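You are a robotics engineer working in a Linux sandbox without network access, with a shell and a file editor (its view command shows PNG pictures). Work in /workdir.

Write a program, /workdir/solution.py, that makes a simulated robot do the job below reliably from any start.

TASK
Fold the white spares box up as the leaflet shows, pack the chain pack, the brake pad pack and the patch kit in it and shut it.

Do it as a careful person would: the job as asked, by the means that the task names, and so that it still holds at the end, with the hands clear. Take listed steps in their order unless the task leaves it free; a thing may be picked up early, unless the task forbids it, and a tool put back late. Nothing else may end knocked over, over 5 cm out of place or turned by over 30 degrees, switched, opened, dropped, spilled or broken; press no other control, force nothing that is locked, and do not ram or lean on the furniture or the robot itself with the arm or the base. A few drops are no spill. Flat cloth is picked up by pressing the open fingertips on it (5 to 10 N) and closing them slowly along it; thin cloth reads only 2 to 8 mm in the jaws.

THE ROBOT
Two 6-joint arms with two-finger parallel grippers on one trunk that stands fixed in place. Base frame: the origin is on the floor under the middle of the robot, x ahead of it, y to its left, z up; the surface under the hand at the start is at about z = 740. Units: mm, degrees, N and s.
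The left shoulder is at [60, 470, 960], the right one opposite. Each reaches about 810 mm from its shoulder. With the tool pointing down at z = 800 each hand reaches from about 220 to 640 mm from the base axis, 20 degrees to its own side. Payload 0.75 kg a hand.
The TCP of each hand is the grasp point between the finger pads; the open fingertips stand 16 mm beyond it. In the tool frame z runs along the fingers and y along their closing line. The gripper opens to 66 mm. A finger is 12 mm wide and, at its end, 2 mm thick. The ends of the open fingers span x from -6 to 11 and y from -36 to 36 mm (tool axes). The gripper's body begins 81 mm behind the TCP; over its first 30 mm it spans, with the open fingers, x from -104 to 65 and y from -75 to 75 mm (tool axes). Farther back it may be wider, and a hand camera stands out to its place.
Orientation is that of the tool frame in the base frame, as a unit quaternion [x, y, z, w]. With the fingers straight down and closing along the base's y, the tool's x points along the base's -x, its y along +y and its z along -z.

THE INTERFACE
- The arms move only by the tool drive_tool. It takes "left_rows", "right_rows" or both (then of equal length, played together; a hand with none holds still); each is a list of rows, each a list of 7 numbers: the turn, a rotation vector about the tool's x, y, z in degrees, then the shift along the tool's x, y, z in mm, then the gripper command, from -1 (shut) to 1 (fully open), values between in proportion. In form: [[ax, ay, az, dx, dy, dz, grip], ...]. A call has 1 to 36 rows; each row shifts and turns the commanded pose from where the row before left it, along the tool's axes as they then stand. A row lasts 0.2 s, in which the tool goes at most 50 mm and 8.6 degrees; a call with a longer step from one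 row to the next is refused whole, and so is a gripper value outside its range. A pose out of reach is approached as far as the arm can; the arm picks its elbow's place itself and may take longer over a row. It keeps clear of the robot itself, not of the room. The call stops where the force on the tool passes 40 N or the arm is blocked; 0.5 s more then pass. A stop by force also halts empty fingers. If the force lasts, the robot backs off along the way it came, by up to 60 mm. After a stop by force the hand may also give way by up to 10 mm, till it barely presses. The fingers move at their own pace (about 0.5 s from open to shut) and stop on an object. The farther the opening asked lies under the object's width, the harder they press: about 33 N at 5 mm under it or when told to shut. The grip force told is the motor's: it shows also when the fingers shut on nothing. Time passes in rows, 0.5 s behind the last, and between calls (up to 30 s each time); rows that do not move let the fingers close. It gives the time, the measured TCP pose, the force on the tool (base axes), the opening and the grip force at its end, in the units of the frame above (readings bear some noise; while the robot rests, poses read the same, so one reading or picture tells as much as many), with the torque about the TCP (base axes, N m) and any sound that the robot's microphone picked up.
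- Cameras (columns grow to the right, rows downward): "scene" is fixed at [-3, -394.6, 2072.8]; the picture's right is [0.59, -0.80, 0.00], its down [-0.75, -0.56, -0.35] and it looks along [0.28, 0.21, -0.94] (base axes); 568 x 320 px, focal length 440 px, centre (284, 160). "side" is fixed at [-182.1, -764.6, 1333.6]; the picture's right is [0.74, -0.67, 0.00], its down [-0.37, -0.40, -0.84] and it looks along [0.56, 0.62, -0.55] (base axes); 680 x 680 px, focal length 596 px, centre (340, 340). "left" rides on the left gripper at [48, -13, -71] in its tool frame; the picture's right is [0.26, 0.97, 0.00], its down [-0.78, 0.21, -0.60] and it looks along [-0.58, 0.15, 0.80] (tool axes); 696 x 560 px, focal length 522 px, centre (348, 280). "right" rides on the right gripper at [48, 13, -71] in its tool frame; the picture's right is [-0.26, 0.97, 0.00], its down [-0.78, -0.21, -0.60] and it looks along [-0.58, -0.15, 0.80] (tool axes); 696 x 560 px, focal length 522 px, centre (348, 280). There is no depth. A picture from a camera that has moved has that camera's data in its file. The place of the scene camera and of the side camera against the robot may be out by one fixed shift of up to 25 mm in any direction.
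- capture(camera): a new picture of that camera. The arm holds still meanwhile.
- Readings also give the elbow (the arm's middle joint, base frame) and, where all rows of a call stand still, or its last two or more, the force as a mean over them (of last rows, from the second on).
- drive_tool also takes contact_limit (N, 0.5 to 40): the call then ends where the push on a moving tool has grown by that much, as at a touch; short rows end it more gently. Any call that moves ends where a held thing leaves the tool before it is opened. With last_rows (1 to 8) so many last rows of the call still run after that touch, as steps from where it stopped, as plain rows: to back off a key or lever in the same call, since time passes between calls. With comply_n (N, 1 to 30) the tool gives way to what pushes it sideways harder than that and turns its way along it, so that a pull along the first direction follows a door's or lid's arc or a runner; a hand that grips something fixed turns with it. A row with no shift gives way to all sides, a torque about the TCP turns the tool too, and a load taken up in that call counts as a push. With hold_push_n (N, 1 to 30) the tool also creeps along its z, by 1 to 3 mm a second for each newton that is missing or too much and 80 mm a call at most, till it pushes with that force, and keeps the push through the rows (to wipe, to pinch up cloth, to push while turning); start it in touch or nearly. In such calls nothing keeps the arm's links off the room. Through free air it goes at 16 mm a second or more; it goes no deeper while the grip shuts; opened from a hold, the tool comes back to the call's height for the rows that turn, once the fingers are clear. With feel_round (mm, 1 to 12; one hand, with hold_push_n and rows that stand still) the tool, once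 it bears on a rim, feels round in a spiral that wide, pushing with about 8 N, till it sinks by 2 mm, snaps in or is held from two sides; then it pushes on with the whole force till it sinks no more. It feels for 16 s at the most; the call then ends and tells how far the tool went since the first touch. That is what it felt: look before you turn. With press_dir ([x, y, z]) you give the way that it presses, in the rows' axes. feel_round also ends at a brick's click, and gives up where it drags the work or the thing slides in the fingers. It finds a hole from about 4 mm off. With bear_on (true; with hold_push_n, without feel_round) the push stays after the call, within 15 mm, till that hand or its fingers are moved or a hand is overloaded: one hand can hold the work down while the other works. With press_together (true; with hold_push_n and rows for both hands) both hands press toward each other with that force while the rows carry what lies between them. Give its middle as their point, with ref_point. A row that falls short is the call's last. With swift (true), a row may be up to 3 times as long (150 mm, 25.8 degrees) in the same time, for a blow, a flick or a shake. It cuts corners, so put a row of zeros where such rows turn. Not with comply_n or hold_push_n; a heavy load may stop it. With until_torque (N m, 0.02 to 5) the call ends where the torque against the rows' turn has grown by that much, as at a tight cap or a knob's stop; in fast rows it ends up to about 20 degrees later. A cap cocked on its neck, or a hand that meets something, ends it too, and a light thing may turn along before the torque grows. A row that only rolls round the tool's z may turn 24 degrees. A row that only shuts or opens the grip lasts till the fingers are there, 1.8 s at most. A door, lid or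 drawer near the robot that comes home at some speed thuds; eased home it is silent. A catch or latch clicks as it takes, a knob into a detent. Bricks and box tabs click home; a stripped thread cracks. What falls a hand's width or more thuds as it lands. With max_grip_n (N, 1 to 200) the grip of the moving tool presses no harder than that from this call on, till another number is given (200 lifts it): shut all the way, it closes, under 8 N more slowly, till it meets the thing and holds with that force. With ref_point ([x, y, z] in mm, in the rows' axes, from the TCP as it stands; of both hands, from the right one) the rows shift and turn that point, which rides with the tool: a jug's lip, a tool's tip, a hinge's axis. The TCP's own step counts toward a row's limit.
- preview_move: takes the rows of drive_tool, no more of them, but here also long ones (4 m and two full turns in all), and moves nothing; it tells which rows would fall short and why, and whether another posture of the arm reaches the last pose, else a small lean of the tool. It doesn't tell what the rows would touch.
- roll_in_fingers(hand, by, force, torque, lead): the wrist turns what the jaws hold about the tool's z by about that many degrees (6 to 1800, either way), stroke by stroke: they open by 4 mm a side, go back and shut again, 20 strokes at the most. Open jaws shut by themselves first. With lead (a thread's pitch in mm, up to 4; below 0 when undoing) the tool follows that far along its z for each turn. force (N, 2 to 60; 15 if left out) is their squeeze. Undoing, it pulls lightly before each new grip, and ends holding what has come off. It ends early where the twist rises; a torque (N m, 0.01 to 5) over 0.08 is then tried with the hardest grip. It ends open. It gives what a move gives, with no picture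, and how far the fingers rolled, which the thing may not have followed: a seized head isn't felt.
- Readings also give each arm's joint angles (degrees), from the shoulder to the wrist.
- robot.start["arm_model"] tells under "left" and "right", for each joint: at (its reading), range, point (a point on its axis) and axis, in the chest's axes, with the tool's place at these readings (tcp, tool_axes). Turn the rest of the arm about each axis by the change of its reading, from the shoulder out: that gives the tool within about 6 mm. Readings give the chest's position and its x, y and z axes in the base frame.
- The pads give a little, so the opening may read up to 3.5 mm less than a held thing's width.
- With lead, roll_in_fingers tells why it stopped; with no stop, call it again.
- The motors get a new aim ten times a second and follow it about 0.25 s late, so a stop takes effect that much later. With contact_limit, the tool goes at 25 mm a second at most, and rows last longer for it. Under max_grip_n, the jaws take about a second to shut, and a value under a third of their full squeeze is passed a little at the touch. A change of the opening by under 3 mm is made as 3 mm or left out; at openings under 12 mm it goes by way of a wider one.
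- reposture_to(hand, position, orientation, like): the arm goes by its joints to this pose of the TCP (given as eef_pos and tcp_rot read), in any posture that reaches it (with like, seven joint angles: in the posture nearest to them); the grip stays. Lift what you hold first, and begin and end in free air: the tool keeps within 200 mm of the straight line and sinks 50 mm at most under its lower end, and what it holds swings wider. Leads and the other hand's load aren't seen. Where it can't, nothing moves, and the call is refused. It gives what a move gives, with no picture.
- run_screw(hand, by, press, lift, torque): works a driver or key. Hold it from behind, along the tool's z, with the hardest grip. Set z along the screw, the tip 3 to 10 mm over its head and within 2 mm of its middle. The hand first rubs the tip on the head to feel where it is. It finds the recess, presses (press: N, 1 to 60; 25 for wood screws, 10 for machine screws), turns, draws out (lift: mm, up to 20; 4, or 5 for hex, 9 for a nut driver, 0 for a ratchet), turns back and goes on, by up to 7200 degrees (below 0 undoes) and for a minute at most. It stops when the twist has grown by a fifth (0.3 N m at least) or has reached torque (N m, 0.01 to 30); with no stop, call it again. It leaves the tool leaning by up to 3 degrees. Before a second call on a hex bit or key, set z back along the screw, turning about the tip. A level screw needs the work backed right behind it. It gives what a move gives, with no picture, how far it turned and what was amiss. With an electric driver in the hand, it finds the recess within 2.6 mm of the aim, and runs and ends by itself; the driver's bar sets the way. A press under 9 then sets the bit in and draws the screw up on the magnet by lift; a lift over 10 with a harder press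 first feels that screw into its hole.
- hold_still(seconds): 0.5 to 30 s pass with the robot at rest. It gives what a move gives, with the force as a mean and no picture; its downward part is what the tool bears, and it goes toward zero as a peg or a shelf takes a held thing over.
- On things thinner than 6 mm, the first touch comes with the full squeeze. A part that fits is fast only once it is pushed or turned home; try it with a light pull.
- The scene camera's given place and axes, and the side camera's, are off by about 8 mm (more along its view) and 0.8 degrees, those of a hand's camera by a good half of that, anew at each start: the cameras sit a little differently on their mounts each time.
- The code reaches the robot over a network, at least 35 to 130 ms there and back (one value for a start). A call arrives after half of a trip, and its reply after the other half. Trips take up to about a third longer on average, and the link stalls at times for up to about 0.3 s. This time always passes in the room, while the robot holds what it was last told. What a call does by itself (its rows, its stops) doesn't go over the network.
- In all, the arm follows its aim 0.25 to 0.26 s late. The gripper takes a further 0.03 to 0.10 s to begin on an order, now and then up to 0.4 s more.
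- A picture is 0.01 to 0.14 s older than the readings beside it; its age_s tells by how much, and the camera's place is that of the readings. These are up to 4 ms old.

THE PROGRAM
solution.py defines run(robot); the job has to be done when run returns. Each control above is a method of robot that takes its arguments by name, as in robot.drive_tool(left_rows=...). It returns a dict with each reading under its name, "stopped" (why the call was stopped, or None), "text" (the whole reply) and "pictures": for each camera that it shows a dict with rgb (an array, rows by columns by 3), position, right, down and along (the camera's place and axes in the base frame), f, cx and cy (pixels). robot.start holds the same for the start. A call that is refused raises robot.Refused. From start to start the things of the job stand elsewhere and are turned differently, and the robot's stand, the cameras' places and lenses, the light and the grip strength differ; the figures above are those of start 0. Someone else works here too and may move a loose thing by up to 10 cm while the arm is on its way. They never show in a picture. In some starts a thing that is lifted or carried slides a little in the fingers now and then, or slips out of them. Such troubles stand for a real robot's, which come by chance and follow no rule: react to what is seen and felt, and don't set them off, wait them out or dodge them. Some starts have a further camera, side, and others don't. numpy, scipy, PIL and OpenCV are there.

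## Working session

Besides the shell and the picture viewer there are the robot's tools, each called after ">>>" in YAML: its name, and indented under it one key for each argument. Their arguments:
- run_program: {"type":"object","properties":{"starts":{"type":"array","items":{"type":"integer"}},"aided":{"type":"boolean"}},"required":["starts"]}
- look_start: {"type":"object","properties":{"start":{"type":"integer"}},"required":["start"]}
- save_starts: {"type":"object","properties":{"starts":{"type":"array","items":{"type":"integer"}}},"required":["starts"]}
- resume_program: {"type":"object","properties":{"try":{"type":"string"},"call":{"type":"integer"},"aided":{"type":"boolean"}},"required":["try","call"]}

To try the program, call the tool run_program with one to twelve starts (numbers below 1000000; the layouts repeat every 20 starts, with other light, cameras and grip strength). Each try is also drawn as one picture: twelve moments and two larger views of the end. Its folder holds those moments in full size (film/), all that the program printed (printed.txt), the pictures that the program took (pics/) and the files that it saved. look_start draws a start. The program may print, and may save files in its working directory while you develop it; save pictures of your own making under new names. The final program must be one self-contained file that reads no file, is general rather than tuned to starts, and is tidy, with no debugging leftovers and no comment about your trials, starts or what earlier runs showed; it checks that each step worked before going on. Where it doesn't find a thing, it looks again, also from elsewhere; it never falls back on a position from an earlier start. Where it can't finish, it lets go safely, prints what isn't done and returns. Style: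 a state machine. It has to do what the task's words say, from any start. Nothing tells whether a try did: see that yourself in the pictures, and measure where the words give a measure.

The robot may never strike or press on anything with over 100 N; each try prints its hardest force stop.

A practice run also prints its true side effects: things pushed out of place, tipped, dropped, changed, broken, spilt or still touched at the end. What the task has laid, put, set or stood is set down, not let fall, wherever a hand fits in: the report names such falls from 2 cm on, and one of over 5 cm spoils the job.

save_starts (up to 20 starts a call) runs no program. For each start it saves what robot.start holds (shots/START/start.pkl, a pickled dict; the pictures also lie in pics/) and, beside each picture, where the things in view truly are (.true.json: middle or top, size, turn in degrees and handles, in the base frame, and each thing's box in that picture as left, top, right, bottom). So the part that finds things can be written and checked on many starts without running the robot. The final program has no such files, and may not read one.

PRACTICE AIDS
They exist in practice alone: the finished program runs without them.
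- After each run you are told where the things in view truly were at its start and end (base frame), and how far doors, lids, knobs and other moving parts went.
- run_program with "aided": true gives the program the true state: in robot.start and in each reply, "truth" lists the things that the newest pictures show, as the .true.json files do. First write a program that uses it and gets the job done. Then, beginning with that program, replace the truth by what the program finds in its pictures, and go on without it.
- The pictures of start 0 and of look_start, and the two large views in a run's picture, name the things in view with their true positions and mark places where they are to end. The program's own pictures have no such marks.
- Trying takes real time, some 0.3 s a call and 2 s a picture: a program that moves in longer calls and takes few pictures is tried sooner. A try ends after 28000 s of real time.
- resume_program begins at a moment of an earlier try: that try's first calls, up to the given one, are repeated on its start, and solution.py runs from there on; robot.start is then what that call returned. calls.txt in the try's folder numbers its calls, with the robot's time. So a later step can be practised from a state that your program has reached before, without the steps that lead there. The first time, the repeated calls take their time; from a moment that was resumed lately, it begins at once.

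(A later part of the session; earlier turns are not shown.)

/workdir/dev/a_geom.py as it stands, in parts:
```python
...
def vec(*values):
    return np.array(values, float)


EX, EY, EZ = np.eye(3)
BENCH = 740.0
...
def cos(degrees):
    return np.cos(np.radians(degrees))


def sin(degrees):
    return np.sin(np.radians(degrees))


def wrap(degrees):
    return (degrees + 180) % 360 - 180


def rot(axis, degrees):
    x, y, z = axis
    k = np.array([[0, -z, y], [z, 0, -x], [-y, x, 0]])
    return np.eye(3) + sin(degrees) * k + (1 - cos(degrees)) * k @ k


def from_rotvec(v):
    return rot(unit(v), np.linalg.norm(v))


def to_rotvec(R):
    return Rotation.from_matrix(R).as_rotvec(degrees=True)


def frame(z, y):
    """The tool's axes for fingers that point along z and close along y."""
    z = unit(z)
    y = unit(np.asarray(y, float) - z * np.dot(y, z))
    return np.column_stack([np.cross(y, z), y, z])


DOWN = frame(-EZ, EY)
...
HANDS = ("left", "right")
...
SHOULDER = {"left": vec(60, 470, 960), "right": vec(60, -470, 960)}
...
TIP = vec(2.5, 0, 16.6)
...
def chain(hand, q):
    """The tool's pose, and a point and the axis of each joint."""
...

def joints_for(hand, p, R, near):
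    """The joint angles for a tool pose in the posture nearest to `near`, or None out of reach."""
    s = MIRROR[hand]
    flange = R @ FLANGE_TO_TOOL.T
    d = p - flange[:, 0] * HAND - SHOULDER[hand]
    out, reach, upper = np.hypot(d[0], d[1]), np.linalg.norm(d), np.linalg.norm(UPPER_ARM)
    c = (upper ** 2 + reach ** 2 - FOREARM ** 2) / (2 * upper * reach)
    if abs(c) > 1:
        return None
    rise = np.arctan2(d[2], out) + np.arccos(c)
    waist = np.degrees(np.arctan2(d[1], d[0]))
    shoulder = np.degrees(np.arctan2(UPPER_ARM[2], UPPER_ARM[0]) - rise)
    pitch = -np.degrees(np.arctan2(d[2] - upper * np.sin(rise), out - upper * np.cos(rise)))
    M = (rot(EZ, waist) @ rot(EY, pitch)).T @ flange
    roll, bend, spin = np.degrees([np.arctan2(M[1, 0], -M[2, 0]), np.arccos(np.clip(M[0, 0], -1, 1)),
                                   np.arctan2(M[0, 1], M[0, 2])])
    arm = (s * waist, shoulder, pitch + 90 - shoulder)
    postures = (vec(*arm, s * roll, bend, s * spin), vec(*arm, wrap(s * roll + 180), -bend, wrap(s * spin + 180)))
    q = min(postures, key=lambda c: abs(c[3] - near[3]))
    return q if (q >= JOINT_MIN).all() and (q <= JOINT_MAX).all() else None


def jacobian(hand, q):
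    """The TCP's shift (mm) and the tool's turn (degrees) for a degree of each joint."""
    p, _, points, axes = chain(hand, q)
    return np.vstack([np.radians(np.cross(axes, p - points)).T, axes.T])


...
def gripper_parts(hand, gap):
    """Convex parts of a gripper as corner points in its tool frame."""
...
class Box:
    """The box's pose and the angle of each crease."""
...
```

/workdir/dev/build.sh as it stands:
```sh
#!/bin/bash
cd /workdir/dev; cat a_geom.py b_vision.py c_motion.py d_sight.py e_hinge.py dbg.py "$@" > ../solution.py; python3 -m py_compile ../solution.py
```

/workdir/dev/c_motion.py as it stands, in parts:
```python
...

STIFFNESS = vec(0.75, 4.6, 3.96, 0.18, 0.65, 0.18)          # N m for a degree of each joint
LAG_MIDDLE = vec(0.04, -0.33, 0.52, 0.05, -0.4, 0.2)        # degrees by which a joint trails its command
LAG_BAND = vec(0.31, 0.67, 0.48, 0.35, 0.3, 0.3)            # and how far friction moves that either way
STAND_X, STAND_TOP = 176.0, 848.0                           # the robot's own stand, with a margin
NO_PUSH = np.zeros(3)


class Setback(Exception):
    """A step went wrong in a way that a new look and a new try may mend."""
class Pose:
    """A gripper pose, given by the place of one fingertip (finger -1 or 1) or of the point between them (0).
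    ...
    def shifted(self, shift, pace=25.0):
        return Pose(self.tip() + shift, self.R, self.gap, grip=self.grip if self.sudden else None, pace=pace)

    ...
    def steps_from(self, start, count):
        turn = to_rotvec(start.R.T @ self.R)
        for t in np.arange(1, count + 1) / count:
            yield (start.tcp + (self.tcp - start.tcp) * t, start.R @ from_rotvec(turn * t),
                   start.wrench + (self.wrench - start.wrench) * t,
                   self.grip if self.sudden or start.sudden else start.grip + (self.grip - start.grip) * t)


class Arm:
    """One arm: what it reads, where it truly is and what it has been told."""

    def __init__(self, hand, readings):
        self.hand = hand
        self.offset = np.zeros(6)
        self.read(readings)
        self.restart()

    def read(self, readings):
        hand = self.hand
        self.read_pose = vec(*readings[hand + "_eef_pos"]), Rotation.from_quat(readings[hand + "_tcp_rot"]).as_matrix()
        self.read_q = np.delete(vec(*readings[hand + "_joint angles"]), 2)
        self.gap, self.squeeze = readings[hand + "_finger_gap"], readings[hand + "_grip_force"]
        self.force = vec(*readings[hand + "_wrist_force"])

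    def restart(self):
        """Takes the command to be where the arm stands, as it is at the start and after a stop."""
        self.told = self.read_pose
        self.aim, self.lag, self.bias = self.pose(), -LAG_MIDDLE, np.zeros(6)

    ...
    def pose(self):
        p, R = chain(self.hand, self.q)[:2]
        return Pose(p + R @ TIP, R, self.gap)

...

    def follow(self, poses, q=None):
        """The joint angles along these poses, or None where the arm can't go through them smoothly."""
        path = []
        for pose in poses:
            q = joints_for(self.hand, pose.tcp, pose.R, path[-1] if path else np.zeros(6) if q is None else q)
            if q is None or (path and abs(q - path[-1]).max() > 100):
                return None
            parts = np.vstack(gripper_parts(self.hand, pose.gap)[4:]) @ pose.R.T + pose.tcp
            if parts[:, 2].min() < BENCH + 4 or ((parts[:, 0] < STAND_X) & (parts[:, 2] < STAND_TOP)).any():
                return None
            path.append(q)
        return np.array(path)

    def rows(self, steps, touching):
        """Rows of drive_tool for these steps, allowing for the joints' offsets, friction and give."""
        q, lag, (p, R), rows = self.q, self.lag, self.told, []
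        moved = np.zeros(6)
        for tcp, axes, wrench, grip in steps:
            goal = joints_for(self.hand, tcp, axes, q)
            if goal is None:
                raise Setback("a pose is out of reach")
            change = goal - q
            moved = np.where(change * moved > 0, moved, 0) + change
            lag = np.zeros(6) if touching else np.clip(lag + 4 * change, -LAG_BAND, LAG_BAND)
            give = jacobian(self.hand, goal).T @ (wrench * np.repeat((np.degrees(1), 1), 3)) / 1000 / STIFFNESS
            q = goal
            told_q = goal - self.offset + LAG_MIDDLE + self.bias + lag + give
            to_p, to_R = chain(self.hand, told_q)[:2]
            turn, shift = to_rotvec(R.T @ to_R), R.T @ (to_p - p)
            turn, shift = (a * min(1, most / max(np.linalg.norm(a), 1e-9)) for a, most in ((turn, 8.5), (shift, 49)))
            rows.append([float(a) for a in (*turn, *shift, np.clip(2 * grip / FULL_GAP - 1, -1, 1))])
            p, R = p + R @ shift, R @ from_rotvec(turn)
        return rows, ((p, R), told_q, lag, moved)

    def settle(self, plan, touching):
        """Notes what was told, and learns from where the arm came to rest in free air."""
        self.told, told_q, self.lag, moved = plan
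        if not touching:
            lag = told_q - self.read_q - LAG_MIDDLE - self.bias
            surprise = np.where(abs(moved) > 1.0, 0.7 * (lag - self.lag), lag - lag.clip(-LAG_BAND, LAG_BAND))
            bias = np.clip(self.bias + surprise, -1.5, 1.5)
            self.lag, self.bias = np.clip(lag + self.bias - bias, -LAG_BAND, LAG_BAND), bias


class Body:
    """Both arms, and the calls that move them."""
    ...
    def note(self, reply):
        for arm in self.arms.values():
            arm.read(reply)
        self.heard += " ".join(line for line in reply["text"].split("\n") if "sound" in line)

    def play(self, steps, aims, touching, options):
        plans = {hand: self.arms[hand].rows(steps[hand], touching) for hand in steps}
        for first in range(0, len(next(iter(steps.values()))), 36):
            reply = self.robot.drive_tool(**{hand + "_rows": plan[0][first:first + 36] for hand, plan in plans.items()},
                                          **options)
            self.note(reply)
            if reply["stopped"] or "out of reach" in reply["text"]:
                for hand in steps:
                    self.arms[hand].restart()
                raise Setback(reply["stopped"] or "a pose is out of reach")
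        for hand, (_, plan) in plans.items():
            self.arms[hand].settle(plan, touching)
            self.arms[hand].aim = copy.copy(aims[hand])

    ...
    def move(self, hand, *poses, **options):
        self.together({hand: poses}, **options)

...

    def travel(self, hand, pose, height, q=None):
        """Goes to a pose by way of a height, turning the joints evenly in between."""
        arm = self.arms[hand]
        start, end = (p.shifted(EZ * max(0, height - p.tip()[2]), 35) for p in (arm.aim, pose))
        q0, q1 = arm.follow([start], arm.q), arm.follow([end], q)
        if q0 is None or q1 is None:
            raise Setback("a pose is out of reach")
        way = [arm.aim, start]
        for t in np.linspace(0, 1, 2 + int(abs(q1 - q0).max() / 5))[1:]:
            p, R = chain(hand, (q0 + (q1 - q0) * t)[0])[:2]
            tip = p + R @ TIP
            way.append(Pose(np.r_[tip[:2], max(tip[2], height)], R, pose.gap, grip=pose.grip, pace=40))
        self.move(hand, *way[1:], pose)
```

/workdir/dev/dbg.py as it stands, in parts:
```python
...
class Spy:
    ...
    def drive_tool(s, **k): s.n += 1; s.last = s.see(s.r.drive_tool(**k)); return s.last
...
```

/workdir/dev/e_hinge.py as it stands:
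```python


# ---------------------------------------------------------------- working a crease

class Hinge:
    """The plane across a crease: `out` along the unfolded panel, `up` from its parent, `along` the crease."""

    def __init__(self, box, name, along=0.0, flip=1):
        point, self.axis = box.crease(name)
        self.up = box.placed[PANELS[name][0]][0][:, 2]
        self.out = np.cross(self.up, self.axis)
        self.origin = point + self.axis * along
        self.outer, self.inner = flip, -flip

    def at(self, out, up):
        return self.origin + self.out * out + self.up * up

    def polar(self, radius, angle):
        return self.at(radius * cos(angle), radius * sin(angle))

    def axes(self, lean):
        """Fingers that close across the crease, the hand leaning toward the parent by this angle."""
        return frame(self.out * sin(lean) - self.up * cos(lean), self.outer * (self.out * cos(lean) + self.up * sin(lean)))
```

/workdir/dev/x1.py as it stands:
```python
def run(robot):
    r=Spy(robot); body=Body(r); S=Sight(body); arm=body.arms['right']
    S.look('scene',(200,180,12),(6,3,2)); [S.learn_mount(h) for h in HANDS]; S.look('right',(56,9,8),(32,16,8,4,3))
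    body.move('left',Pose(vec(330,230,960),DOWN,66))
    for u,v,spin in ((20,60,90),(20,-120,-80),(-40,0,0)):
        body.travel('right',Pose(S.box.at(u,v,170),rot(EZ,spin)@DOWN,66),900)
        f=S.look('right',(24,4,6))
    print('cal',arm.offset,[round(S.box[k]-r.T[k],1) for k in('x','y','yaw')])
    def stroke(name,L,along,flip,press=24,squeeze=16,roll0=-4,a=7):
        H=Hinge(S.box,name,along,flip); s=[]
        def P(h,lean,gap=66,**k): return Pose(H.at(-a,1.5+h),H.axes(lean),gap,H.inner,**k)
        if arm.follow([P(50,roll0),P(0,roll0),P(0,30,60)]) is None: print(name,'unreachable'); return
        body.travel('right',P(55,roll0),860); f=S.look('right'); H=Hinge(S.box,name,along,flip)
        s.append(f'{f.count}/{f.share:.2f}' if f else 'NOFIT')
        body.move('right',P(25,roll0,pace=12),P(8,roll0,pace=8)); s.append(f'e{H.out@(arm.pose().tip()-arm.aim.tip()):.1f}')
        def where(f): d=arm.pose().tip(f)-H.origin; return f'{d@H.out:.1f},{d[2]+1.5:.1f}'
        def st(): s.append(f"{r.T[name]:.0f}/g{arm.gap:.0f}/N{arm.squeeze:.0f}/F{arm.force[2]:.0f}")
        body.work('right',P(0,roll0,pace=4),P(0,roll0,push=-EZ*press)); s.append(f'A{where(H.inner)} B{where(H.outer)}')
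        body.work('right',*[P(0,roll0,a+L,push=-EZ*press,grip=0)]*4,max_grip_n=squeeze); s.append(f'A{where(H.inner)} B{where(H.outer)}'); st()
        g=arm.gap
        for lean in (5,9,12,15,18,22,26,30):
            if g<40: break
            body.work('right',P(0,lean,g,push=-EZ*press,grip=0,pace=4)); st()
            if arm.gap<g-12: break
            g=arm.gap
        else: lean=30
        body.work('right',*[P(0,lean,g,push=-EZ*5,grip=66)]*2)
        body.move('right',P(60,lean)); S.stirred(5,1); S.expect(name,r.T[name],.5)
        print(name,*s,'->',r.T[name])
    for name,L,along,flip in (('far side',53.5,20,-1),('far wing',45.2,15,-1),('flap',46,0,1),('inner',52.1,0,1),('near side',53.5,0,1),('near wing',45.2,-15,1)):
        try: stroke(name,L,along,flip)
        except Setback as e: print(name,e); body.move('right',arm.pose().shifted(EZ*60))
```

```bash
cd /workdir/dev; cat > t_kp2.py <<'EOF'
exec(open('/workdir/dev/a_geom.py').read()); import pickle,sys
np.set_printoptions(suppress=True,precision=2,linewidth=220)
L=pickle.load(open(sys.argv[1],'rb'))
for h,tag,qc,q,F,T,w,off in L:
    if tag.split()[0] not in sys.argv[2:]: continue
    J=jacobian(h,q); tau=-J.T@np.r_[F*np.degrees(1)/1000,T]; p,R=chain(h,q+off)[:2]
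    print(tag[:8].ljust(8),w[:3].round(0),'tip',(p+R@TIP).round(1),'dq',(qc-q),'tau',tau,'F',F.round(0))
EOF
python3 t_kp2.py ../runs/023_start0/log.pkl far
```

```text
far air  [0. 0. 0.] tip [ 539.7 -618.8  745.7] dq [-0.    0.09 -0.24 -1.   -0.07  0.17] tau [ 0.   -0.16 -0.89 -0.   -0.66  0.01] F [-3.  1.  1.]
far      [0. 0. 0.] tip [ 540.7 -618.1  744.2] dq [-0.13  0.   -0.19 -0.87 -0.14  0.07] tau [ 0.3  -0.01 -0.94  0.16 -0.72  0.01] F [-3.  0.  1.]
far      [ 0.  0. -5.] tip [ 541.2 -618.   741.4] dq [-0.14  0.23  0.11 -0.9   0.27  0.09] tau [0.69 1.88 1.   0.25 0.01 0.03] F [ 0. -2.  4.]
far      [  0.   0. -10.] tip [ 541.2 -618.   741.3] dq [-0.14  0.77  0.42 -0.88  0.26  0.09] tau [0.33 4.68 2.6  0.18 0.19 0.05] F [ 1. -1.  9.]
far      [  0.   0. -15.] tip [ 541.3 -618.1  741.2] dq [-0.14  1.28  0.78 -0.86  0.24  0.1 ] tau [0.93 6.72 3.89 0.32 0.36 0.01] F [ 2. -2. 13.]
far      [  0.   0. -20.] tip [ 541.3 -618.1  741.2] dq [-0.09  1.81  1.13 -0.98  0.16  0.33] tau [ 0.13  9.02  4.59  0.06  0.04 -0.05] F [ 1. -0. 18.]
far      [  0.   0. -15.] tip [ 541.3 -618.   741.1] dq [-0.08  1.08  1.15 -1.04 -0.23  0.36] tau [0.84 7.98 4.34 0.33 0.29 0.06] F [ 1. -2. 15.]
far      [  4.  -1. -15.] tip [ 541.5 -618.1  740.9] dq [-0.06  0.9   0.71 -1.1  -1.41  0.39] tau [ 0.22  6.75  1.57  0.08 -1.41  0.03] F [-6.  1. 16.]
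far      [  7.  -2. -15.] tip [ 541.7 -618.3  740.5] dq [-0.1   0.71  0.42 -0.98 -2.33  0.27] tau [ 0.6   7.8   1.21  0.28 -2.32  0.03] F [-9.  1. 20.]
far      [  0.   0. -15.] tip [ 541.4 -618.2  740.8] dq [-0.1   1.13  0.99 -0.95  0.03  0.3 ] tau [-0.09  8.82  5.26  0.05  0.57  0.08] F [ 4. -1. 16.]
far      [ -4.   1. -15.] tip [ 541.1 -618.2  741.2] dq [-0.13  1.44  1.24 -0.8   1.42  0.21] tau [-0.05  7.55  5.74 -0.    1.66  0.07] F [ 7. -2. 12.]
far      [ -7.   2. -15.] tip [ 537.8 -616.6  741.2] dq [-0.17  1.56  1.57 -0.85  1.43  0.09] tau [0.59 8.68 6.94 0.19 2.19 0.03] F [ 9. -4. 13.]
far      [  0.   0. -15.] tip [ 537.9 -616.7  740.8] dq [-0.15  1.22  0.8  -0.92 -0.7   0.11] tau [ 0.01  7.5   2.34  0.01 -1.01 -0.  ] F [-5.  1. 17.]
far      [  0.   1. -15.] tip [ 537.9 -616.8  740.9] dq [ 0.95  1.19  0.89  0.32 -0.83  0.14] tau [ 2.22  7.62  3.16  0.88 -0.44  0.08] F [-3. -4. 16.]
far      [  1.   3. -15.] tip [ 538.  -616.7  741. ] dq [ 2.33  1.24  0.78  0.78 -0.7   0.31] tau [ 4.03  7.87  2.78  1.45 -0.86  0.  ] F [-6. -7. 17.]
far      [  0.   0. -15.] tip [ 537.9 -616.7  740.9] dq [ 0.05  1.21  0.83 -1.48 -0.76  0.28] tau [ 0.08  6.95  1.96 -0.07 -1.05 -0.09] F [-5.  2. 16.]
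far      [ -0.  -1. -15.] tip [ 537.9 -616.7  740.8] dq [-1.37  1.25  0.75 -1.85 -0.65  0.36] tau [-1.31  7.39  2.99 -0.58 -0.53 -0.04] F [-1.  3. 16.]
far      [ -1.  -3. -15.] tip [ 538.2 -616.9  740.7] dq [-2.52  1.17  0.87 -2.92 -0.7   0.42] tau [-3.98  8.49  3.65 -1.53 -0.44 -0.06] F [ 1.  8. 18.]
far      [  0.   0. -15.] tip [ 538.2 -616.8  740.9] dq [-0.15  1.18  0.91 -0.91 -0.78  0.56] tau [ 0.15  7.31  2.35  0.05 -0.95  0.01] F [-4.  1. 16.]
far      [ 0.  0. -8.] tip [ 538.2 -616.8  740.9] dq [-0.15  0.41  0.48 -0.94 -0.75  0.45] tau [-0.31  5.32  1.67 -0.08 -0.73  0.04] F [-3.  2. 12.]
far      [0. 0. 0.] tip [ 538.1 -616.7  741.1] dq [-0.16 -0.42 -0.07 -0.97 -0.72  0.33] tau [ 0.01  1.58  0.17 -0.01 -0.53 -0.02] F [-2.  1.  4.]
far air  [0. 0. 0.] tip [ 536.5 -614.1  778.2] dq [ 0.03 -1.58 -0.41 -1.11 -0.01  0.08] tau [ 0.07 -1.11 -0.52  0.04  0.05  0.01] F [ 0. -0. -2.]
```

```bash
cd /workdir/dev; cat > t_kp3.py <<'EOF'
exec(open('/workdir/dev/a_geom.py').read()); import pickle,sys
from scipy.optimize import least_squares
np.set_printoptions(suppress=True,precision=2,linewidth=220)
L=pickle.load(open('/workdir/runs/023_start0/log.pkl','rb')); S=pickle.load(open('/workdir/shots/0/start.pkl','rb'))
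p0=np.array(S['right_eef_pos']); R0=Rotation.from_quat(S['right_tcp_rot']).as_matrix(); print('to DOWN',to_rotvec(DOWN@R0.T),p0)
def res(x,show=False):
    out=[]
    for h,tag,qc,q,F,T,w,off in L:
        tau=-jacobian(h,q).T@np.r_[F*np.degrees(1)/1000,T]; p,R=chain(h,qc)[:2]; D=from_rotvec(x[3:6])
        dq=joints_for(h,p0+x[:3]+D@(p-p0),D@R,q)-q
        out.append((dq-tau/x[6:])*vec(1,2,2,1,1,.3))
        if show and 'air' in tag: print(tag,dq,tau/x[6:])
    return np.array(out)
r=least_squares(lambda x:res(x).ravel(),np.r_[np.zeros(6),1.5,4.5,3.8,.8,1,.5]); print(r.x,res(r.x,True).std(0),res(r.x).mean(0))
for k in range(0,20,3):
    S=pickle.load(open(f'/workdir/shots/{k}/start.pkl','rb')); print([(S[h+'_eef_pos'],to_rotvec(DOWN@Rotation.from_quat(S[h+'_tcp_rot']).as_matrix().T)) for h in HANDS])
EOF
python3 t_kp3.py
```

```text
to DOWN [ 0.57 -1.03 -0.23] [ 386.  -259.4  995.7]
far air [ 0.26  0.3  -0.39  0.29  0.07 -0.31] [ 0.   -0.03 -0.22 -0.   -0.44  0.01]
far air [ 0.18 -1.35 -0.57  0.11  0.14 -0.35] [ 0.04 -0.23 -0.13  0.05  0.04  0.01]
near air [-0.17  0.39 -0.21 -0.22  0.09  0.33] [ 0.09  0.05 -0.2   0.1  -0.34  0.04]
near air [ 0.18 -0.81 -0.74 -0.15  0.77  0.47] [ 0.04 -0.22 -0.15  0.16  0.04  0.1 ]
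tilt air [-0.37  0.49 -0.39  0.94  0.3  -1.36] [-0.16  0.2  -0.07  0.04 -0.23 -0.01]
tilt air [ 0.16 -0.9   0.19  0.59  0.37 -0.83] [ 0.11 -0.21  0.1  -0.12  0.23 -0.07]
[ 0.87  1.27  5.29  1.09 -0.12  0.02  1.74  4.78  3.99  0.79  1.5   0.77] [0.2  0.61 0.42 0.47 0.24 0.13] [-0.   -0.03 -0.01 -0.03  0.11 -0.02]
[([346.4, 66.1, 985.9], array([-1.03, -0.69,  0.11])), ([386.0, -259.4, 995.7], array([ 0.57, -1.03, -0.23]))]
[([345.7, 71.9, 982.4], array([-1.03, -0.8 ,  0.23])), ([355.7, -219.5, 1061.9], array([ 0.69, -0.92, -0.23]))]
[([279.8, 74.5, 1053.0], array([-1.15, -0.69,  0.23])), ([348.7, -286.0, 1003.1], array([ 0.57, -0.92, -0.11]))]
[([341.3, 93.2, 1042.3], array([-1.03, -0.8 ,  0.23])), ([356.4, -217.6, 1003.8], array([ 0.57, -0.92, -0.11]))]
[([270.7, 103.3, 1061.5], array([-1.03, -0.57,  0.23])), ([399.4, -265.4, 984.5], array([ 0.69, -1.03, -0.23]))]
[([339.4, 99.1, 997.4], array([-0.92, -0.69,  0.34])), ([471.6, -360.7, 984.9], array([ 0.34, -1.26, -0.11]))]
[([287.1, 32.2, 1055.7], array([-1.15, -0.57,  0.34])), ([303.8, -182.2, 1074.5], array([ 0.92, -0.57, -0.11]))]
```

```bash
cd /workdir/dev; cat > t_lag.py <<'EOF'
exec(open('/workdir/dev/a_geom.py').read()); import pickle,sys
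from scipy.optimize import least_squares
np.set_printoptions(suppress=True,precision=2,linewidth=220)
def grav(h,q):
    p,R,pts,ax=chain(h,q); masses=[(pts[2],1.0,2),(pts[3],0.75,3),(p-R[:,2]*115,1.0,6)]
    return np.array([sum(m*np.cross(c-pts[i],EZ)@ax[i] for c,m,k in masses if i<k) for i in range(6)])*9.81/1000
for run in ('017_start20','017_start40','017_start60'):
  L=pickle.load(open(f'/workdir/runs/{run}/log.pkl','rb'))
  for h in HANDS:
    D=[x for x in L if x['h']==h]; s=D[0]['state']; p0=np.array(s[h+'_eef_pos']); R0=Rotation.from_quat(s[h+'_tcp_rot']).as_matrix(); M=DOWN@R0.T
    Q=[joints_for(h,np.array(x['state'][h+'_eef_pos']),Rotation.from_quat(x['state'][h+'_tcp_rot']).as_matrix(),np.delete(x['state'][h+'_joint angles'],2)) for x in D]
    use=[i for i,x in enumerate(D) if i and not x['tag'].startswith(('press','w0','w-')) ]
    def res(x):
        out=[]
        for i in use:
            p,R=D[i]['cmd']; qc=joints_for(h,p0+x[:3]+M@(p-p0),M@R,Q[i])
            if qc is None: out.append(np.zeros(6)); continue
            out.append(qc-Q[i]-x[3:9]*np.tanh((Q[i]-Q[i-1])/2)-x[9:15]*grav(h,Q[i]))
        return np.array(out)
    r=least_squares(lambda x:np.r_[res(x).ravel(),x[9]*.1,x[14]*.1],np.zeros(15),loss='soft_l1',f_scale=.2); x=r.x
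    print(run[4:],h[0],'dp',x[:3],'band',x[3:9],'g',x[10:14],'res',res(x).std(0),res(x).mean(0),'lag0',joints_for(h,p0+x[:3],DOWN,Q[0])-Q[0],'g0',(x[9:]*grav(h,Q[0]))[1:5])
EOF
python3 t_lag.py
```

```text
start20 l dp [-0.54  4.46  7.39] band [0.28 0.73 0.34 1.34 0.51 0.47] g [  0.17  -0.24 -73.64   2.19] res [0.14 0.31 0.45 0.29 0.4  0.29] [-0.13  0.08  0.11  0.06 -0.14  0.13] lag0 [-0.22 -1.74  1.1  -0.03 -0.7  -0.11] g0 [-1.49  1.2  -0.03  0.04]
start20 r dp [0.96 0.16 8.23] band [ 0.18  0.71  0.6  -0.42 -0.12  0.34] g [0.1  0.13 7.06 1.95] res [0.13 0.6  0.49 0.22 0.25 0.26] [ 0.    0.17 -0.04  0.03  0.14  0.03] lag0 [-0.01 -0.86 -0.4  -0.02  0.06 -0.01] g0 [-0.84 -0.67  0.    0.03]
start40 l dp [-2.52  6.27 15.16] band [ 0.3   0.87  0.46 -1.95  0.36  0.39] g [  0.27  -0.47 116.56   2.19] res [0.13 0.5  0.24 0.19 0.22 0.37] [-0.09  0.16 -0.01 -0.05 -0.04  0.11] lag0 [-0.19 -2.57  1.21 -0.04  0.05  0.04] g0 [-2.77  2.4   0.06  0.04]
start40 r dp [1.93 0.37 7.02] band [ 0.22  0.57  0.42 -0.06  0.01  0.39] g [0.07 0.13 3.38 1.48] res [0.19 0.51 0.52 0.22 0.34 0.37] [-0.16  0.11 -0.19 -0.11  0.03  0.08] lag0 [-0.04 -0.66 -0.41 -0.04 -0.17  0.19] g0 [-0.57 -0.66  0.    0.03]
start60 l dp [-0.37  1.01 12.49] band [ 0.23  0.7   0.35 -0.64  0.22  0.51] g [ 0.15 -0.06 35.84  0.53] res [0.13 0.24 0.23 0.17 0.33 0.32] [-0.05  0.   -0.03  0.07 -0.03  0.14] lag0 [-0.04 -1.43 -0.02  0.03  0.2   0.07] g0 [-1.61  0.31 -0.02  0.01]
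start60 r dp [ 1.33 -1.5   8.18] band [ 0.15  0.7   0.57 -0.04  0.12  0.31] g [0.09 0.11 3.79 1.48] res [0.19 0.44 0.36 0.22 0.33 0.31] [-0.15  0.07 -0.   -0.18  0.01  0.24] lag0 [-0.18 -0.98 -0.1  -0.14 -0.11  0.07] g0 [-0.86 -0.53  0.01  0.03]
```

```bash
cd /workdir/dev; cat > x3.py <<'EOF'
def run(robot):
    body=Body(robot); log=[]; rng=np.random.default_rng(1)
    for h,p in (('left',vec(330,230,960)),('right',vec(400,-330,960))):
        rep=robot.reposture_to(hand=h,position=list(p),orientation=[0,1,0,0]); body.note(rep)
        print([l for l in rep['text'].split('\n') if not l.startswith(('left_','right_','chest'))],rep[h+'_eef_pos'],rep[h+'_tcp_rot'])
        body.arms[h].told=(p,DOWN)
    def go(h,q1):
        a=body.arms[h]; p,R=a.told; q0=joints_for(h,p,R,a.read_q); rows=[]
        n=int(max(abs(q1-q0).max()/4,2))+1
        for t in np.arange(1,n+1)/n:
            pn,Rn=chain(h,q0+(q1-q0)*t)[:2]; rows.append([*map(float,to_rotvec(R.T@Rn)),*map(float,R.T@(pn-p)),1]); p,R=pn,Rn
        return q0,rows,(p,R)
    for k in range(36):
        plans={}
        for h,s in (('left',1),('right',-1)):
            a=body.arms[h]; q0=joints_for(h,*a.told,a.read_q)
            while True:
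                if k%3: q1=q0+rng.choice([-1,1],6)*rng.uniform(2,5,6)
                else:
                    d=rng.uniform(300,560); az=np.radians(rng.uniform(-15,35))*-s
                    q1=joints_for(h,SHOULDER[h]+vec(d*np.cos(az),d*np.sin(az),rng.uniform(-90,-30)),from_rotvec((*rng.uniform(-30,30,2),0))@rot(EZ,rng.uniform(-70,70))@DOWN,q0)
                if q1 is None or abs(q1-q0).max()>130 or q1[4]<15: continue
                P=np.array([chain(h,q0+(q1-q0)*t)[0] for t in np.linspace(0,1,6)])
                if P[:,2].min()>850 and P[:,0].min()>300 and P[:,0].max()<540 and (s*P[:,1]).min()>140: break
            q0,rows,told=go(h,q1)
            if max(np.linalg.norm(r[:3]) for r in rows)>8.5: rows=None
            plans[h]=(q0,rows,told,q1)
        for h,(q0,rows,told,q1) in plans.items():
            if rows is None: continue
            rep=robot.drive_tool(**{h+'_rows':rows}); body.note(rep); a=body.arms[h]; a.told=told
            if rep['stopped'] or 'out of reach' in rep['text']: print('stop',h,k); pickle.dump(log,open('log.pkl','wb')); return
            log.append((h,q0,q1,joints_for(h,*a.read_pose,a.read_q)))
    pickle.dump(log,open('log.pkl','wb'))
EOF
./build.sh x3.py
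```

```text
(no output)
```

>>> run_program:
  starts: [0,3]
  aided: true

```text
start 0: the program ran to its end; ended at 145 s after 73 calls; force stops 0; side effects: none; picture: runs/024_start0/film.png
truly, at the start (base frame, mm): white spares box middle [374.0, -262.0, 741.0], turned -176.0 degrees; chain pack middle [496.0, 101.0, 759.0], turned -104.0 degrees; white spares box inside top [374.0, -264.0, 743.0], turned -176.0 degrees; brake pad pack middle [411.0, 125.0, 758.0], turned -108.0 degrees; patch kit middle [329.0, 148.0, 758.0], turned -111.0 degrees; spares board middle [411.0, 125.0, 744.0], turned -106.0 degrees; white spares box front wall middle [367.0, -154.0, 741.0], turned to -0.0 degrees (shut 90.0, open 0.0); white spares box left side middle [497.0, -254.0, 741.0], turned to 0.0 degrees (shut 90.0, open 0.0); white spares box back wall middle [381.0, -370.0, 741.0], turned to -0.0 degrees (shut 90.0, open 0.0); white spares box right side middle [251.0, -271.0, 741.0], turned to 0.0 degrees (shut 90.0, open 0.0); white spares box wall top middle [365.0, -124.0, 741.0], turned to -0.0 degrees (shut 90.0, open 0.0); white spares box inner wall middle [363.0, -95.0, 741.0], turned to -0.0 degrees (shut 90.0, open 0.0); white spares box left front ear middle [489.0, -146.0, 741.0], turned to -0.0 degrees (shut 90.0, open 0.0); white spares box left back ear middle [504.0, -361.0, 741.0], turned to 0.0 degrees (shut 90.0, open 0.0); white spares box right front ear middle [244.0, -163.0, 741.0], turned to -0.0 degrees (shut 90.0, open 0.0); white spares box right back ear middle [259.0, -378.0, 741.0], turned to 0.0 degrees (shut 90.0, open 0.0)
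truly, at the end (base frame, mm): white spares box middle [374.0, -262.0, 741.0], turned -176.0 degrees; chain pack middle [496.0, 101.0, 759.0], turned -104.0 degrees; white spares box inside top [374.0, -264.0, 743.0], turned -176.0 degrees; brake pad pack middle [411.0, 125.0, 758.0], turned -108.0 degrees; patch kit middle [329.0, 148.0, 758.0], turned -111.0 degrees; white spares box left side middle [497.0, -254.0, 741.0], turned to 0.0 degrees (shut 90.0, open 0.0); white spares box left back ear middle [504.0, -361.0, 741.0], turned to 0.0 degrees (shut 90.0, open 0.0); white spares box left front ear middle [489.0, -146.0, 741.0], turned to -0.0 degrees (shut 90.0, open 0.0); white spares box back wall middle [381.0, -370.0, 741.0], turned to -0.0 degrees (shut 90.0, open 0.0); box leaflet middle [695.0, -226.0, 873.0], turned -89.0 degrees; white spares box front wall middle [367.0, -154.0, 741.0], turned to -0.0 degrees (shut 90.0, open 0.0); white spares box wall top middle [365.0, -124.0, 741.0], turned to -0.0 degrees (shut 90.0, open 0.0); white spares box inner wall middle [363.0, -95.0, 741.0], turned to -0.0 degrees (shut 90.0, open 0.0); white spares box left lid wing middle [501.0, -469.0, 741.0], turned to 0.0 degrees (shut 90.0, open 0.0); white spares box lid middle [389.0, -473.0, 741.0], turned to 0.0 degrees (shut 90.0, open 0.0); white spares box right side middle [251.0, -271.0, 741.0], turned to 0.0 degrees (shut 90.0, open 0.0)
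truly, parts that move: white spares box front wall turns from 90 (shut) to 0 (open) degrees: -0 at the start, -0 to -0 on the way, -0 at the end; white spares box left side turns from 90 (shut) to 0 (open) degrees: 0 at the start, 0 to 0 on the way, 0 at the end; white spares box back wall turns from 90 (shut) to 0 (open) degrees: -0 at the start, -0 to -0 on the way, -0 at the end; white spares box right side turns from 90 (shut) to 0 (open) degrees: 0 at the start, 0 to 0 on the way, 0 at the end; white spares box wall top turns from 90 (shut) to 0 (open) degrees: -0 at the start, -0 to -0 on the way, -0 at the end; white spares box inner wall turns from 90 (shut) to 0 (open) degrees: -0 at the start, -0 to -0 on the way, -0 at the end; white spares box left front ear turns from 90 (shut) to 0 (open) degrees: -0 at the start, -0 to -0 on the way, -0 at the end; white spares box left back ear turns from 90 (shut) to 0 (open) degrees: 0 at the start, 0 to 0 on the way, 0 at the end
['time_s: 1.6'] [328.3, 228.6, 950.9] [0.002, 1.0, 0.008, -0.009]
['time_s: 2.6'] [398.6, -329.0, 950.8] [0.0, 1.0, -0.005, -0.015]

start 3: the program ran to its end; ended at 145 s after 73 calls; force stops 0; side effects: none; picture: runs/024_start3/film.png
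truly, at the start (base frame, mm): white spares box middle [412.0, -222.0, 741.0], turned 174.0 degrees; chain pack middle [454.0, 134.0, 759.0], turned -82.0 degrees; white spares box inside top [411.0, -224.0, 743.0], turned 174.0 degrees; brake pad pack middle [366.0, 124.0, 758.0], turned -86.0 degrees; patch kit middle [282.0, 115.0, 758.0], turned -89.0 degrees; spares board middle [366.0, 124.0, 744.0], turned -84.0 degrees; white spares box inner wall middle [430.0, -55.0, 741.0], turned to -0.0 degrees (shut 90.0, open 0.0); white spares box wall top middle [426.0, -85.0, 741.0], turned to -0.0 degrees (shut 90.0, open 0.0); white spares box right front ear middle [301.0, -102.0, 741.0], turned to -0.0 degrees (shut 90.0, open 0.0); white spares box front wall middle [423.0, -114.0, 741.0], turned to -0.0 degrees (shut 90.0, open 0.0); white spares box right side middle [289.0, -209.0, 741.0], turned to 0.0 degrees (shut 90.0, open 0.0); white spares box back wall middle [400.0, -330.0, 741.0], turned to -0.0 degrees (shut 90.0, open 0.0); white spares box right back ear middle [278.0, -316.0, 741.0], turned to 0.0 degrees (shut 90.0, open 0.0); white spares box left side middle [534.0, -235.0, 741.0], turned to 0.0 degrees (shut 90.0, open 0.0); white spares box left front ear middle [545.0, -128.0, 741.0], turned to -0.0 degrees (shut 90.0, open 0.0); white spares box left back ear middle [522.0, -342.0, 741.0], turned to 0.0 degrees (shut 90.0, open 0.0)
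truly, at the end (base frame, mm): white spares box middle [412.0, -222.0, 741.0], turned 174.0 degrees; chain pack middle [454.0, 134.0, 759.0], turned -82.0 degrees; white spares box inside top [411.0, -224.0, 743.0], turned 174.0 degrees; brake pad pack middle [366.0, 124.0, 758.0], turned -86.0 degrees; patch kit middle [282.0, 115.0, 758.0], turned -89.0 degrees; white spares box left side middle [534.0, -235.0, 741.0], turned to 0.0 degrees (shut 90.0, open 0.0); white spares box left back ear middle [522.0, -342.0, 741.0], turned to 0.0 degrees (shut 90.0, open 0.0); white spares box back wall middle [400.0, -330.0, 741.0], turned to -0.0 degrees (shut 90.0, open 0.0); box leaflet middle [688.0, -275.0, 873.0], turned -93.0 degrees; white spares box left front ear middle [545.0, -128.0, 741.0], turned to -0.0 degrees (shut 90.0, open 0.0); white spares box front wall middle [423.0, -114.0, 741.0], turned to -0.0 degrees (shut 90.0, open 0.0); white spares box left lid wing middle [500.0, -447.0, 741.0], turned to 0.0 degrees (shut 90.0, open 0.0); white spares box wall top middle [426.0, -85.0, 741.0], turned to -0.0 degrees (shut 90.0, open 0.0); white spares box lid middle [389.0, -432.0, 741.0], turned to 0.0 degrees (shut 90.0, open 0.0); white spares box right side middle [289.0, -209.0, 741.0], turned to 0.0 degrees (shut 90.0, open 0.0); white spares box inner wall middle [430.0, -55.0, 741.0], turned to -0.0 degrees (shut 90.0, open 0.0)
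truly, parts that move: white spares box inner wall turns from 90 (shut) to 0 (open) degrees: -0 at the start, -0 to -0 on the way, -0 at the end; white spares box wall top turns from 90 (shut) to 0 (open) degrees: -0 at the start, -0 to -0 on the way, -0 at the end; white spares box right front ear turns from 90 (shut) to 0 (open) degrees: -0 at the start, -0 to -0 on the way, -0 at the end; white spares box front wall turns from 90 (shut) to 0 (open) degrees: -0 at the start, -0 to -0 on the way, -0 at the end; white spares box right side turns from 90 (shut) to 0 (open) degrees: 0 at the start, 0 to 0 on the way, 0 at the end; white spares box back wall turns from 90 (shut) to 0 (open) degrees: -0 at the start, -0 to -0 on the way, -0 at the end; white spares box right back ear turns from 90 (shut) to 0 (open) degrees: 0 at the start, 0 to 0 on the way, 0 at the end; white spares box left side turns from 90 (shut) to 0 (open) degrees: 0 at the start, 0 to 0 on the way, 0 at the end
['time_s: 1.6'] [328.3, 228.5, 951.7] [0.0, 1.0, 0.009, -0.011]
['time_s: 2.8'] [398.9, -329.5, 950.9] [-0.001, 1.0, -0.005, -0.015]
```

```bash
cd /workdir/dev; cat > t_lag2.py <<'EOF'
exec(open('/workdir/dev/a_geom.py').read()); import pickle,sys,glob
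np.set_printoptions(suppress=True,precision=2,linewidth=220)
def grav(h,q):
    p,R,pts,ax=chain(h,q); masses=[(pts[2],1.0,2),(pts[3],0.75,3),(p-R[:,2]*115,1.0,6)]
    return np.array([sum(m*np.cross(c-pts[i],EZ)@ax[i] for c,m,k in masses if i<k) for i in range(6)])*9.81/1000
for f in sorted(glob.glob('/workdir/runs/024*/log.pkl')):
  L=pickle.load(open(f,'rb'))
  for h in HANDS:
    D=[x for x in L if x[0]==h]; out=[]
    for j in range(6):
        X=np.array([(np.sign((q1-q0)[j]),1,grav(h,q)[j]) for _,q0,q1,q in D if abs(q1-q0)[j]>1.8]); y=np.array([(q1-q)[j] for _,q0,q1,q in D if abs(q1-q0)[j]>1.8])
        c=np.linalg.lstsq(X,y,rcond=1e-4)[0]; out.append(f'{c} {np.std(y-X@c):.2f} m{(y-X[:,0]*c[0]).mean():.2f}')
    print(f[14:24],h[0],len(D),*out,sep='|')
EOF
python3 t_lag2.py
```

```text
024_start0|l|35|[ 0.3  -0.04  0.  ] 0.09 m-0.04|[ 0.64 -0.26  0.09] 0.12 m-0.88|[0.49 0.01 0.12] 0.15 m-0.53|[ 0.16 -0.06  0.77] 0.17 m-0.03|[0.18 0.1  0.64] 0.16 m0.11|[0.28 0.01 0.  ] 0.25 m0.01
024_start0|r|36|[ 0.28 -0.02  0.  ] 0.11 m-0.02|[ 0.69 -0.14  0.09] 0.17 m-0.87|[ 0.5  -0.2   0.07] 0.18 m-0.53|[ 0.14 -0.07  0.8 ] 0.20 m-0.06|[ 0.17 -0.01  0.57] 0.18 m0.03|[0.3  0.08 0.  ] 0.28 m0.08
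024_start3|l|35|[ 0.34 -0.1   0.  ] 0.18 m-0.10|[ 0.56 -0.12  0.1 ] 0.18 m-0.86|[ 0.5  -0.42  0.02] 0.22 m-0.52|[ 0.19 -0.04  0.46] 0.25 m-0.03|[0.12 0.09 0.6 ] 0.26 m0.10|[ 0.33 -0.01 -0.  ] 0.34 m-0.01
024_start3|r|36|[0.3  0.01 0.  ] 0.15 m0.01|[ 0.61 -0.32  0.07] 0.18 m-0.86|[0.33 0.75 0.3 ] 0.26 m-0.58|[ 0.23 -0.02  0.65] 0.21 m-0.01|[0.14 0.   0.43] 0.20 m0.03|[0.32 0.07 0.  ] 0.24 m0.07
```

```bash
cd /workdir/dev; python3 - <<'EOF'
s=open('c_motion.py').read()
s=s.replace('''STIFFNESS = vec(0.75, 4.6, 3.96, 0.18, 0.65, 0.18)          # N m for a degree of each joint
LAG_MIDDLE = vec(0.04, -0.33, 0.52, 0.05, -0.4, 0.2)        # degrees by which a joint trails its command
LAG_BAND = vec(0.31, 0.67, 0.48, 0.35, 0.3, 0.3)            # and how far friction moves that either way
''','''STIFFNESS = vec(1.6, 4.6, 3.9, 0.8, 1.1, 0.75)              # N m for a degree of each joint
LAG_BAND = vec(0.3, 0.63, 0.47, 0.18, 0.16, 0.3)            # degrees by which friction holds a joint back
''')
s=s.replace('''class Arm:''','''def sag(hand, q):
    """The degrees by which each joint has to be asked for more, for the arm's own weight."""
    p, R, points, axes = chain(hand, q)
    weights = ((points[2], 4.9, 2), (points[3], 3.7, 3), (p - 115 * R[:, 2], 4.9, 6))
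    return sum(w * (np.cross(at - points, EZ) * axes).sum(1) * (np.arange(6) < joints)
               for at, w, joints in weights) / 1000 / STIFFNESS


class Arm:''')
s=s.replace("self.aim, self.lag, self.bias = self.pose(), -LAG_MIDDLE, np.zeros(6)","self.aim, self.lag, self.bias = self.pose(), np.zeros(6), np.zeros(6)")
s=s.replace('''    def restart(self):
        """Takes the command to be where the arm stands, as it is at the start and after a stop."""
        self.told = self.read_pose
''','''    def restart(self, told):
        self.told = told
''')
s=s.replace("        self.restart()\n\n    def read","        self.restart(self.read_pose)\n\n    def read")
s=s.replace("self.arms[hand].restart()","self.arms[hand].restart(self.arms[hand].read_pose)")
s=s.replace("+ LAG_MIDDLE + self.bias","+ sag(self.hand, goal) + self.bias").replace("- LAG_MIDDLE - self.bias","- sag(self.hand, self.q) - self.bias")
s=s.replace("0.7 * (lag - self.lag)","0.4 * (lag - self.lag)")
s=s.replace('''    def play(self''','''    def anchor(self, hand):
        """Tells an arm in free air to go where it is, so that its command is known."""
        arm = self.arms[hand]
        p, R = chain(hand, arm.read_q + sag(hand, arm.q))[:2]
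        self.note(self.robot.reposture_to(hand=hand, position=p.tolist(), like=np.insert(arm.read_q, 2, 0).tolist(),
                                          orientation=Rotation.from_matrix(R).as_quat().tolist()))
        arm.restart((p, R))

    def play(self''')
open('c_motion.py','w').write(s)
EOF
cat > /tmp/t.py <<'EOF'
for f in 'a_geom b_vision c_motion d_sight e_hinge dbg'.split(): exec(open(f'/workdir/dev/{f}.py').read())
b=Box(x=374,y=-264,yaw=4); arm=Arm('right',pickle.load(open('/workdir/shots/0/start.pkl','rb')))
for name,al in (('far wing',15),('flap',0),('near side',0),('near wing',-15),('far side',20)):
  for flip in (1,-1):
    H=Hinge(b,name,al,flip)
    print(name,flip,[ (None if (q:=joints_for('right',p.tcp,p.R,np.zeros(6))) is None else q.round(0), arm.follow([p]) is not None) for p in (Pose(H.at(-7,1.5),H.axes(l),66,H.inner) for l in (-4,30))])
EOF
python3 /tmp/t.py
```

```text
far wing 1 [(array([-2., 40., 91., -0., 53., 85.]), True), (array([ -4.,  26., 124.,  76.,   4.,   7.]), True)]
far wing -1 [(array([ -1.,  39.,  92.,  -0.,  53., -95.]), True), (array([  -3.,   26.,  124.,   77.,    3., -173.]), True)]
flap 1 [(array([-20.,  26., 119.,   6.,  36., 151.]), True), (array([   1.,   24.,  126.,  -51.,   40., -140.]), True)]
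flap -1 [(array([-20.,  27., 118.,   6.,  37., -29.]), True), (array([  1.,  25., 125., -51.,  40.,  39.]), True)]
near side 1 [(array([ 48.,  17., 139.,  -8.,  21., -39.]), False), (array([ 34.,  29., 116.,  17.,  62., -71.]), True)]
near side -1 [(array([ 48.,  16., 140.,  -8.,  21., 141.]), False), (array([ 34.,  29., 117.,  16.,  62., 108.]), True)]
near wing 1 [(array([  -8.,   10.,  153.,    4.,   13., -105.]), True), (array([ -3.,  24., 126.,  -4.,  59., -94.]), True)]
near wing -1 [(array([ -9.,  11., 153.,   4.,  13.,  73.]), True), (array([ -4.,  24., 126.,  -5.,  59.,  85.]), True)]
far side 1 [(array([ 23.,  44.,  83.,   2.,  57., 108.]), True), (array([ 30.,  30., 115., -58.,  15., 170.]), True)]
far side -1 [(array([ 24.,  44.,  82.,   2.,  58., -71.]), True), (array([ 30.,  30., 114., -57.,  15., -10.]), True)]
```

```bash
cd /workdir/dev; python3 - <<'EOF'
s=open('c_motion.py').read()
i=s.index("    def follow(self"); j=s.index("    def rows(self")
s=s[:i]+'''    def follow(self, poses, q=UPRIGHT):
        """The joint angles along these poses, or None where the arm can't go through them."""
        path = []
        for start, end in zip(poses[:1] + poses, poses):
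            count = 1 + int(np.linalg.norm(to_rotvec(start.R.T @ end.R)) / 6)
            for tcp, R, _, _ in end.steps_from(start, count):
                q = joints_for(self.hand, tcp, R, q)
                if q is None or (path and abs(q - path[-1]).max() > 45):
                    return None
                parts = GRIPPER_BODY[self.hand] @ R.T + tcp
                if parts[:, 2].min() < BENCH + 4 or ((parts[:, 0] < STAND_X) & (parts[:, 2] < STAND_TOP)).any():
                    return None
                path.append(q)
        return np.array(path)

    def strain(self, poses):
        """How awkward these poses are: the wrist's travel, its nearness to its limits and the arm's stretch."""
        path = self.follow(poses)
        if path is None:
            return np.inf
        return (abs(np.diff(path[:, 3:], axis=0)).sum() / 3 + 8 * max(0, 15 - abs(path[:, 4]).min())
                + 3 * max(0, abs(path[:, [3, 5]]).max() - 150) + 3 * max(0, 45 - path[:, 2].min()))

'''+s[j:]
s=s.replace("NO_PUSH = np.zeros(3)\n","NO_PUSH = np.zeros(3)\nUPRIGHT = None\nGRIPPER_BODY = {hand: np.vstack(gripper_parts(hand, 0)[4:]) for hand in HANDS}\n")
s=s.replace("q=UPRIGHT","q=None").replace("UPRIGHT = None\n","")
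s=s.replace("def travel(self, hand, pose, height, q=None):","def travel(self, hand, pose, height):").replace("arm.follow([end], q)","arm.follow([end])")
open('c_motion.py','w').write(s)
s=open('a_geom.py').read()
s=s.replace('def joints_for(hand, p, R, near):\n    """The joint angles for a tool pose in the posture nearest to `near`, or None out of reach."""','def joints_for(hand, p, R, near=None):\n    """The joint angles for a tool pose, with the wrist turned like `near` if given; None out of reach."""')
s=s.replace("    q = min(postures, key=lambda c: abs(c[3] - near[3]))\n","    q = postures[0] if near is None else min(postures, key=lambda c: abs(wrap(c[3] - near[3])))\n")
open('a_geom.py','w').write(s)
s=open('e_hinge.py').read()
s=s.replace("def __init__(self, box, name, along=0.0, flip=1):","def __init__(self, box, name, along=0.0, flip=1, slant=0.0):")
s=s.replace("self.outer, self.inner = flip, -flip","self.outer, self.inner, self.slant = flip, -flip, slant")
s=s.replace('''        return frame(self.out * sin(lean) - self.up * cos(lean), self.outer * (self.out * cos(lean) + self.up * sin(lean)))''','''        across = self.out * cos(lean) + self.up * sin(lean)
        return rot(across, self.slant) @ frame(self.out * sin(lean) - self.up * cos(lean), self.outer * across)''')
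open('e_hinge.py','w').write(s)
s=open('x1.py').read()
s=s.replace("    body.move('left'","    [body.anchor(h) for h in HANDS]\n    body.move('left'")
s=s.replace('''        H=Hinge(S.box,name,along,flip); s=[]
''','''        s=[]
''').replace('''        if arm.follow([P(50,roll0),P(0,roll0),P(0,30,60)]) is None: print(name,'unreachable'); return
''','''        opts=[]
        for flip in (1,-1):
            for slant in (0,10,-10):
                H=Hinge(S.box,name,along,flip,slant); opts.append((arm.strain([P(50,roll0),P(0,roll0),P(0,26,60)])+4*abs(slant),flip,slant))
        c,flip,slant=min(opts); H=Hinge(S.box,name,along,flip,slant); s.append(f'[{c:.0f},{flip},{slant}]')
        if c==np.inf: print(name,'unreachable'); return
''').replace("H=Hinge(S.box,name,along,flip)\n","H=Hinge(S.box,name,along,flip,slant)\n").replace("(5,9,12,15,18,22,26,30)","(5,9,12,15,18,22,26)").replace("else: lean=30","")
s=s.replace("body.move('right',P(60,lean));","body.move('right',P(60,lean),P(70,0));").replace("print(name,e); body.move('right',arm.pose().shifted(EZ*60))","print(name,str(e)[:90]); body.move('right',arm.pose().shifted(EZ*60)); body.anchor('right')")
open('x1.py','w').write(s)
EOF
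./build.sh x1.py
```

```text
(no output)
```

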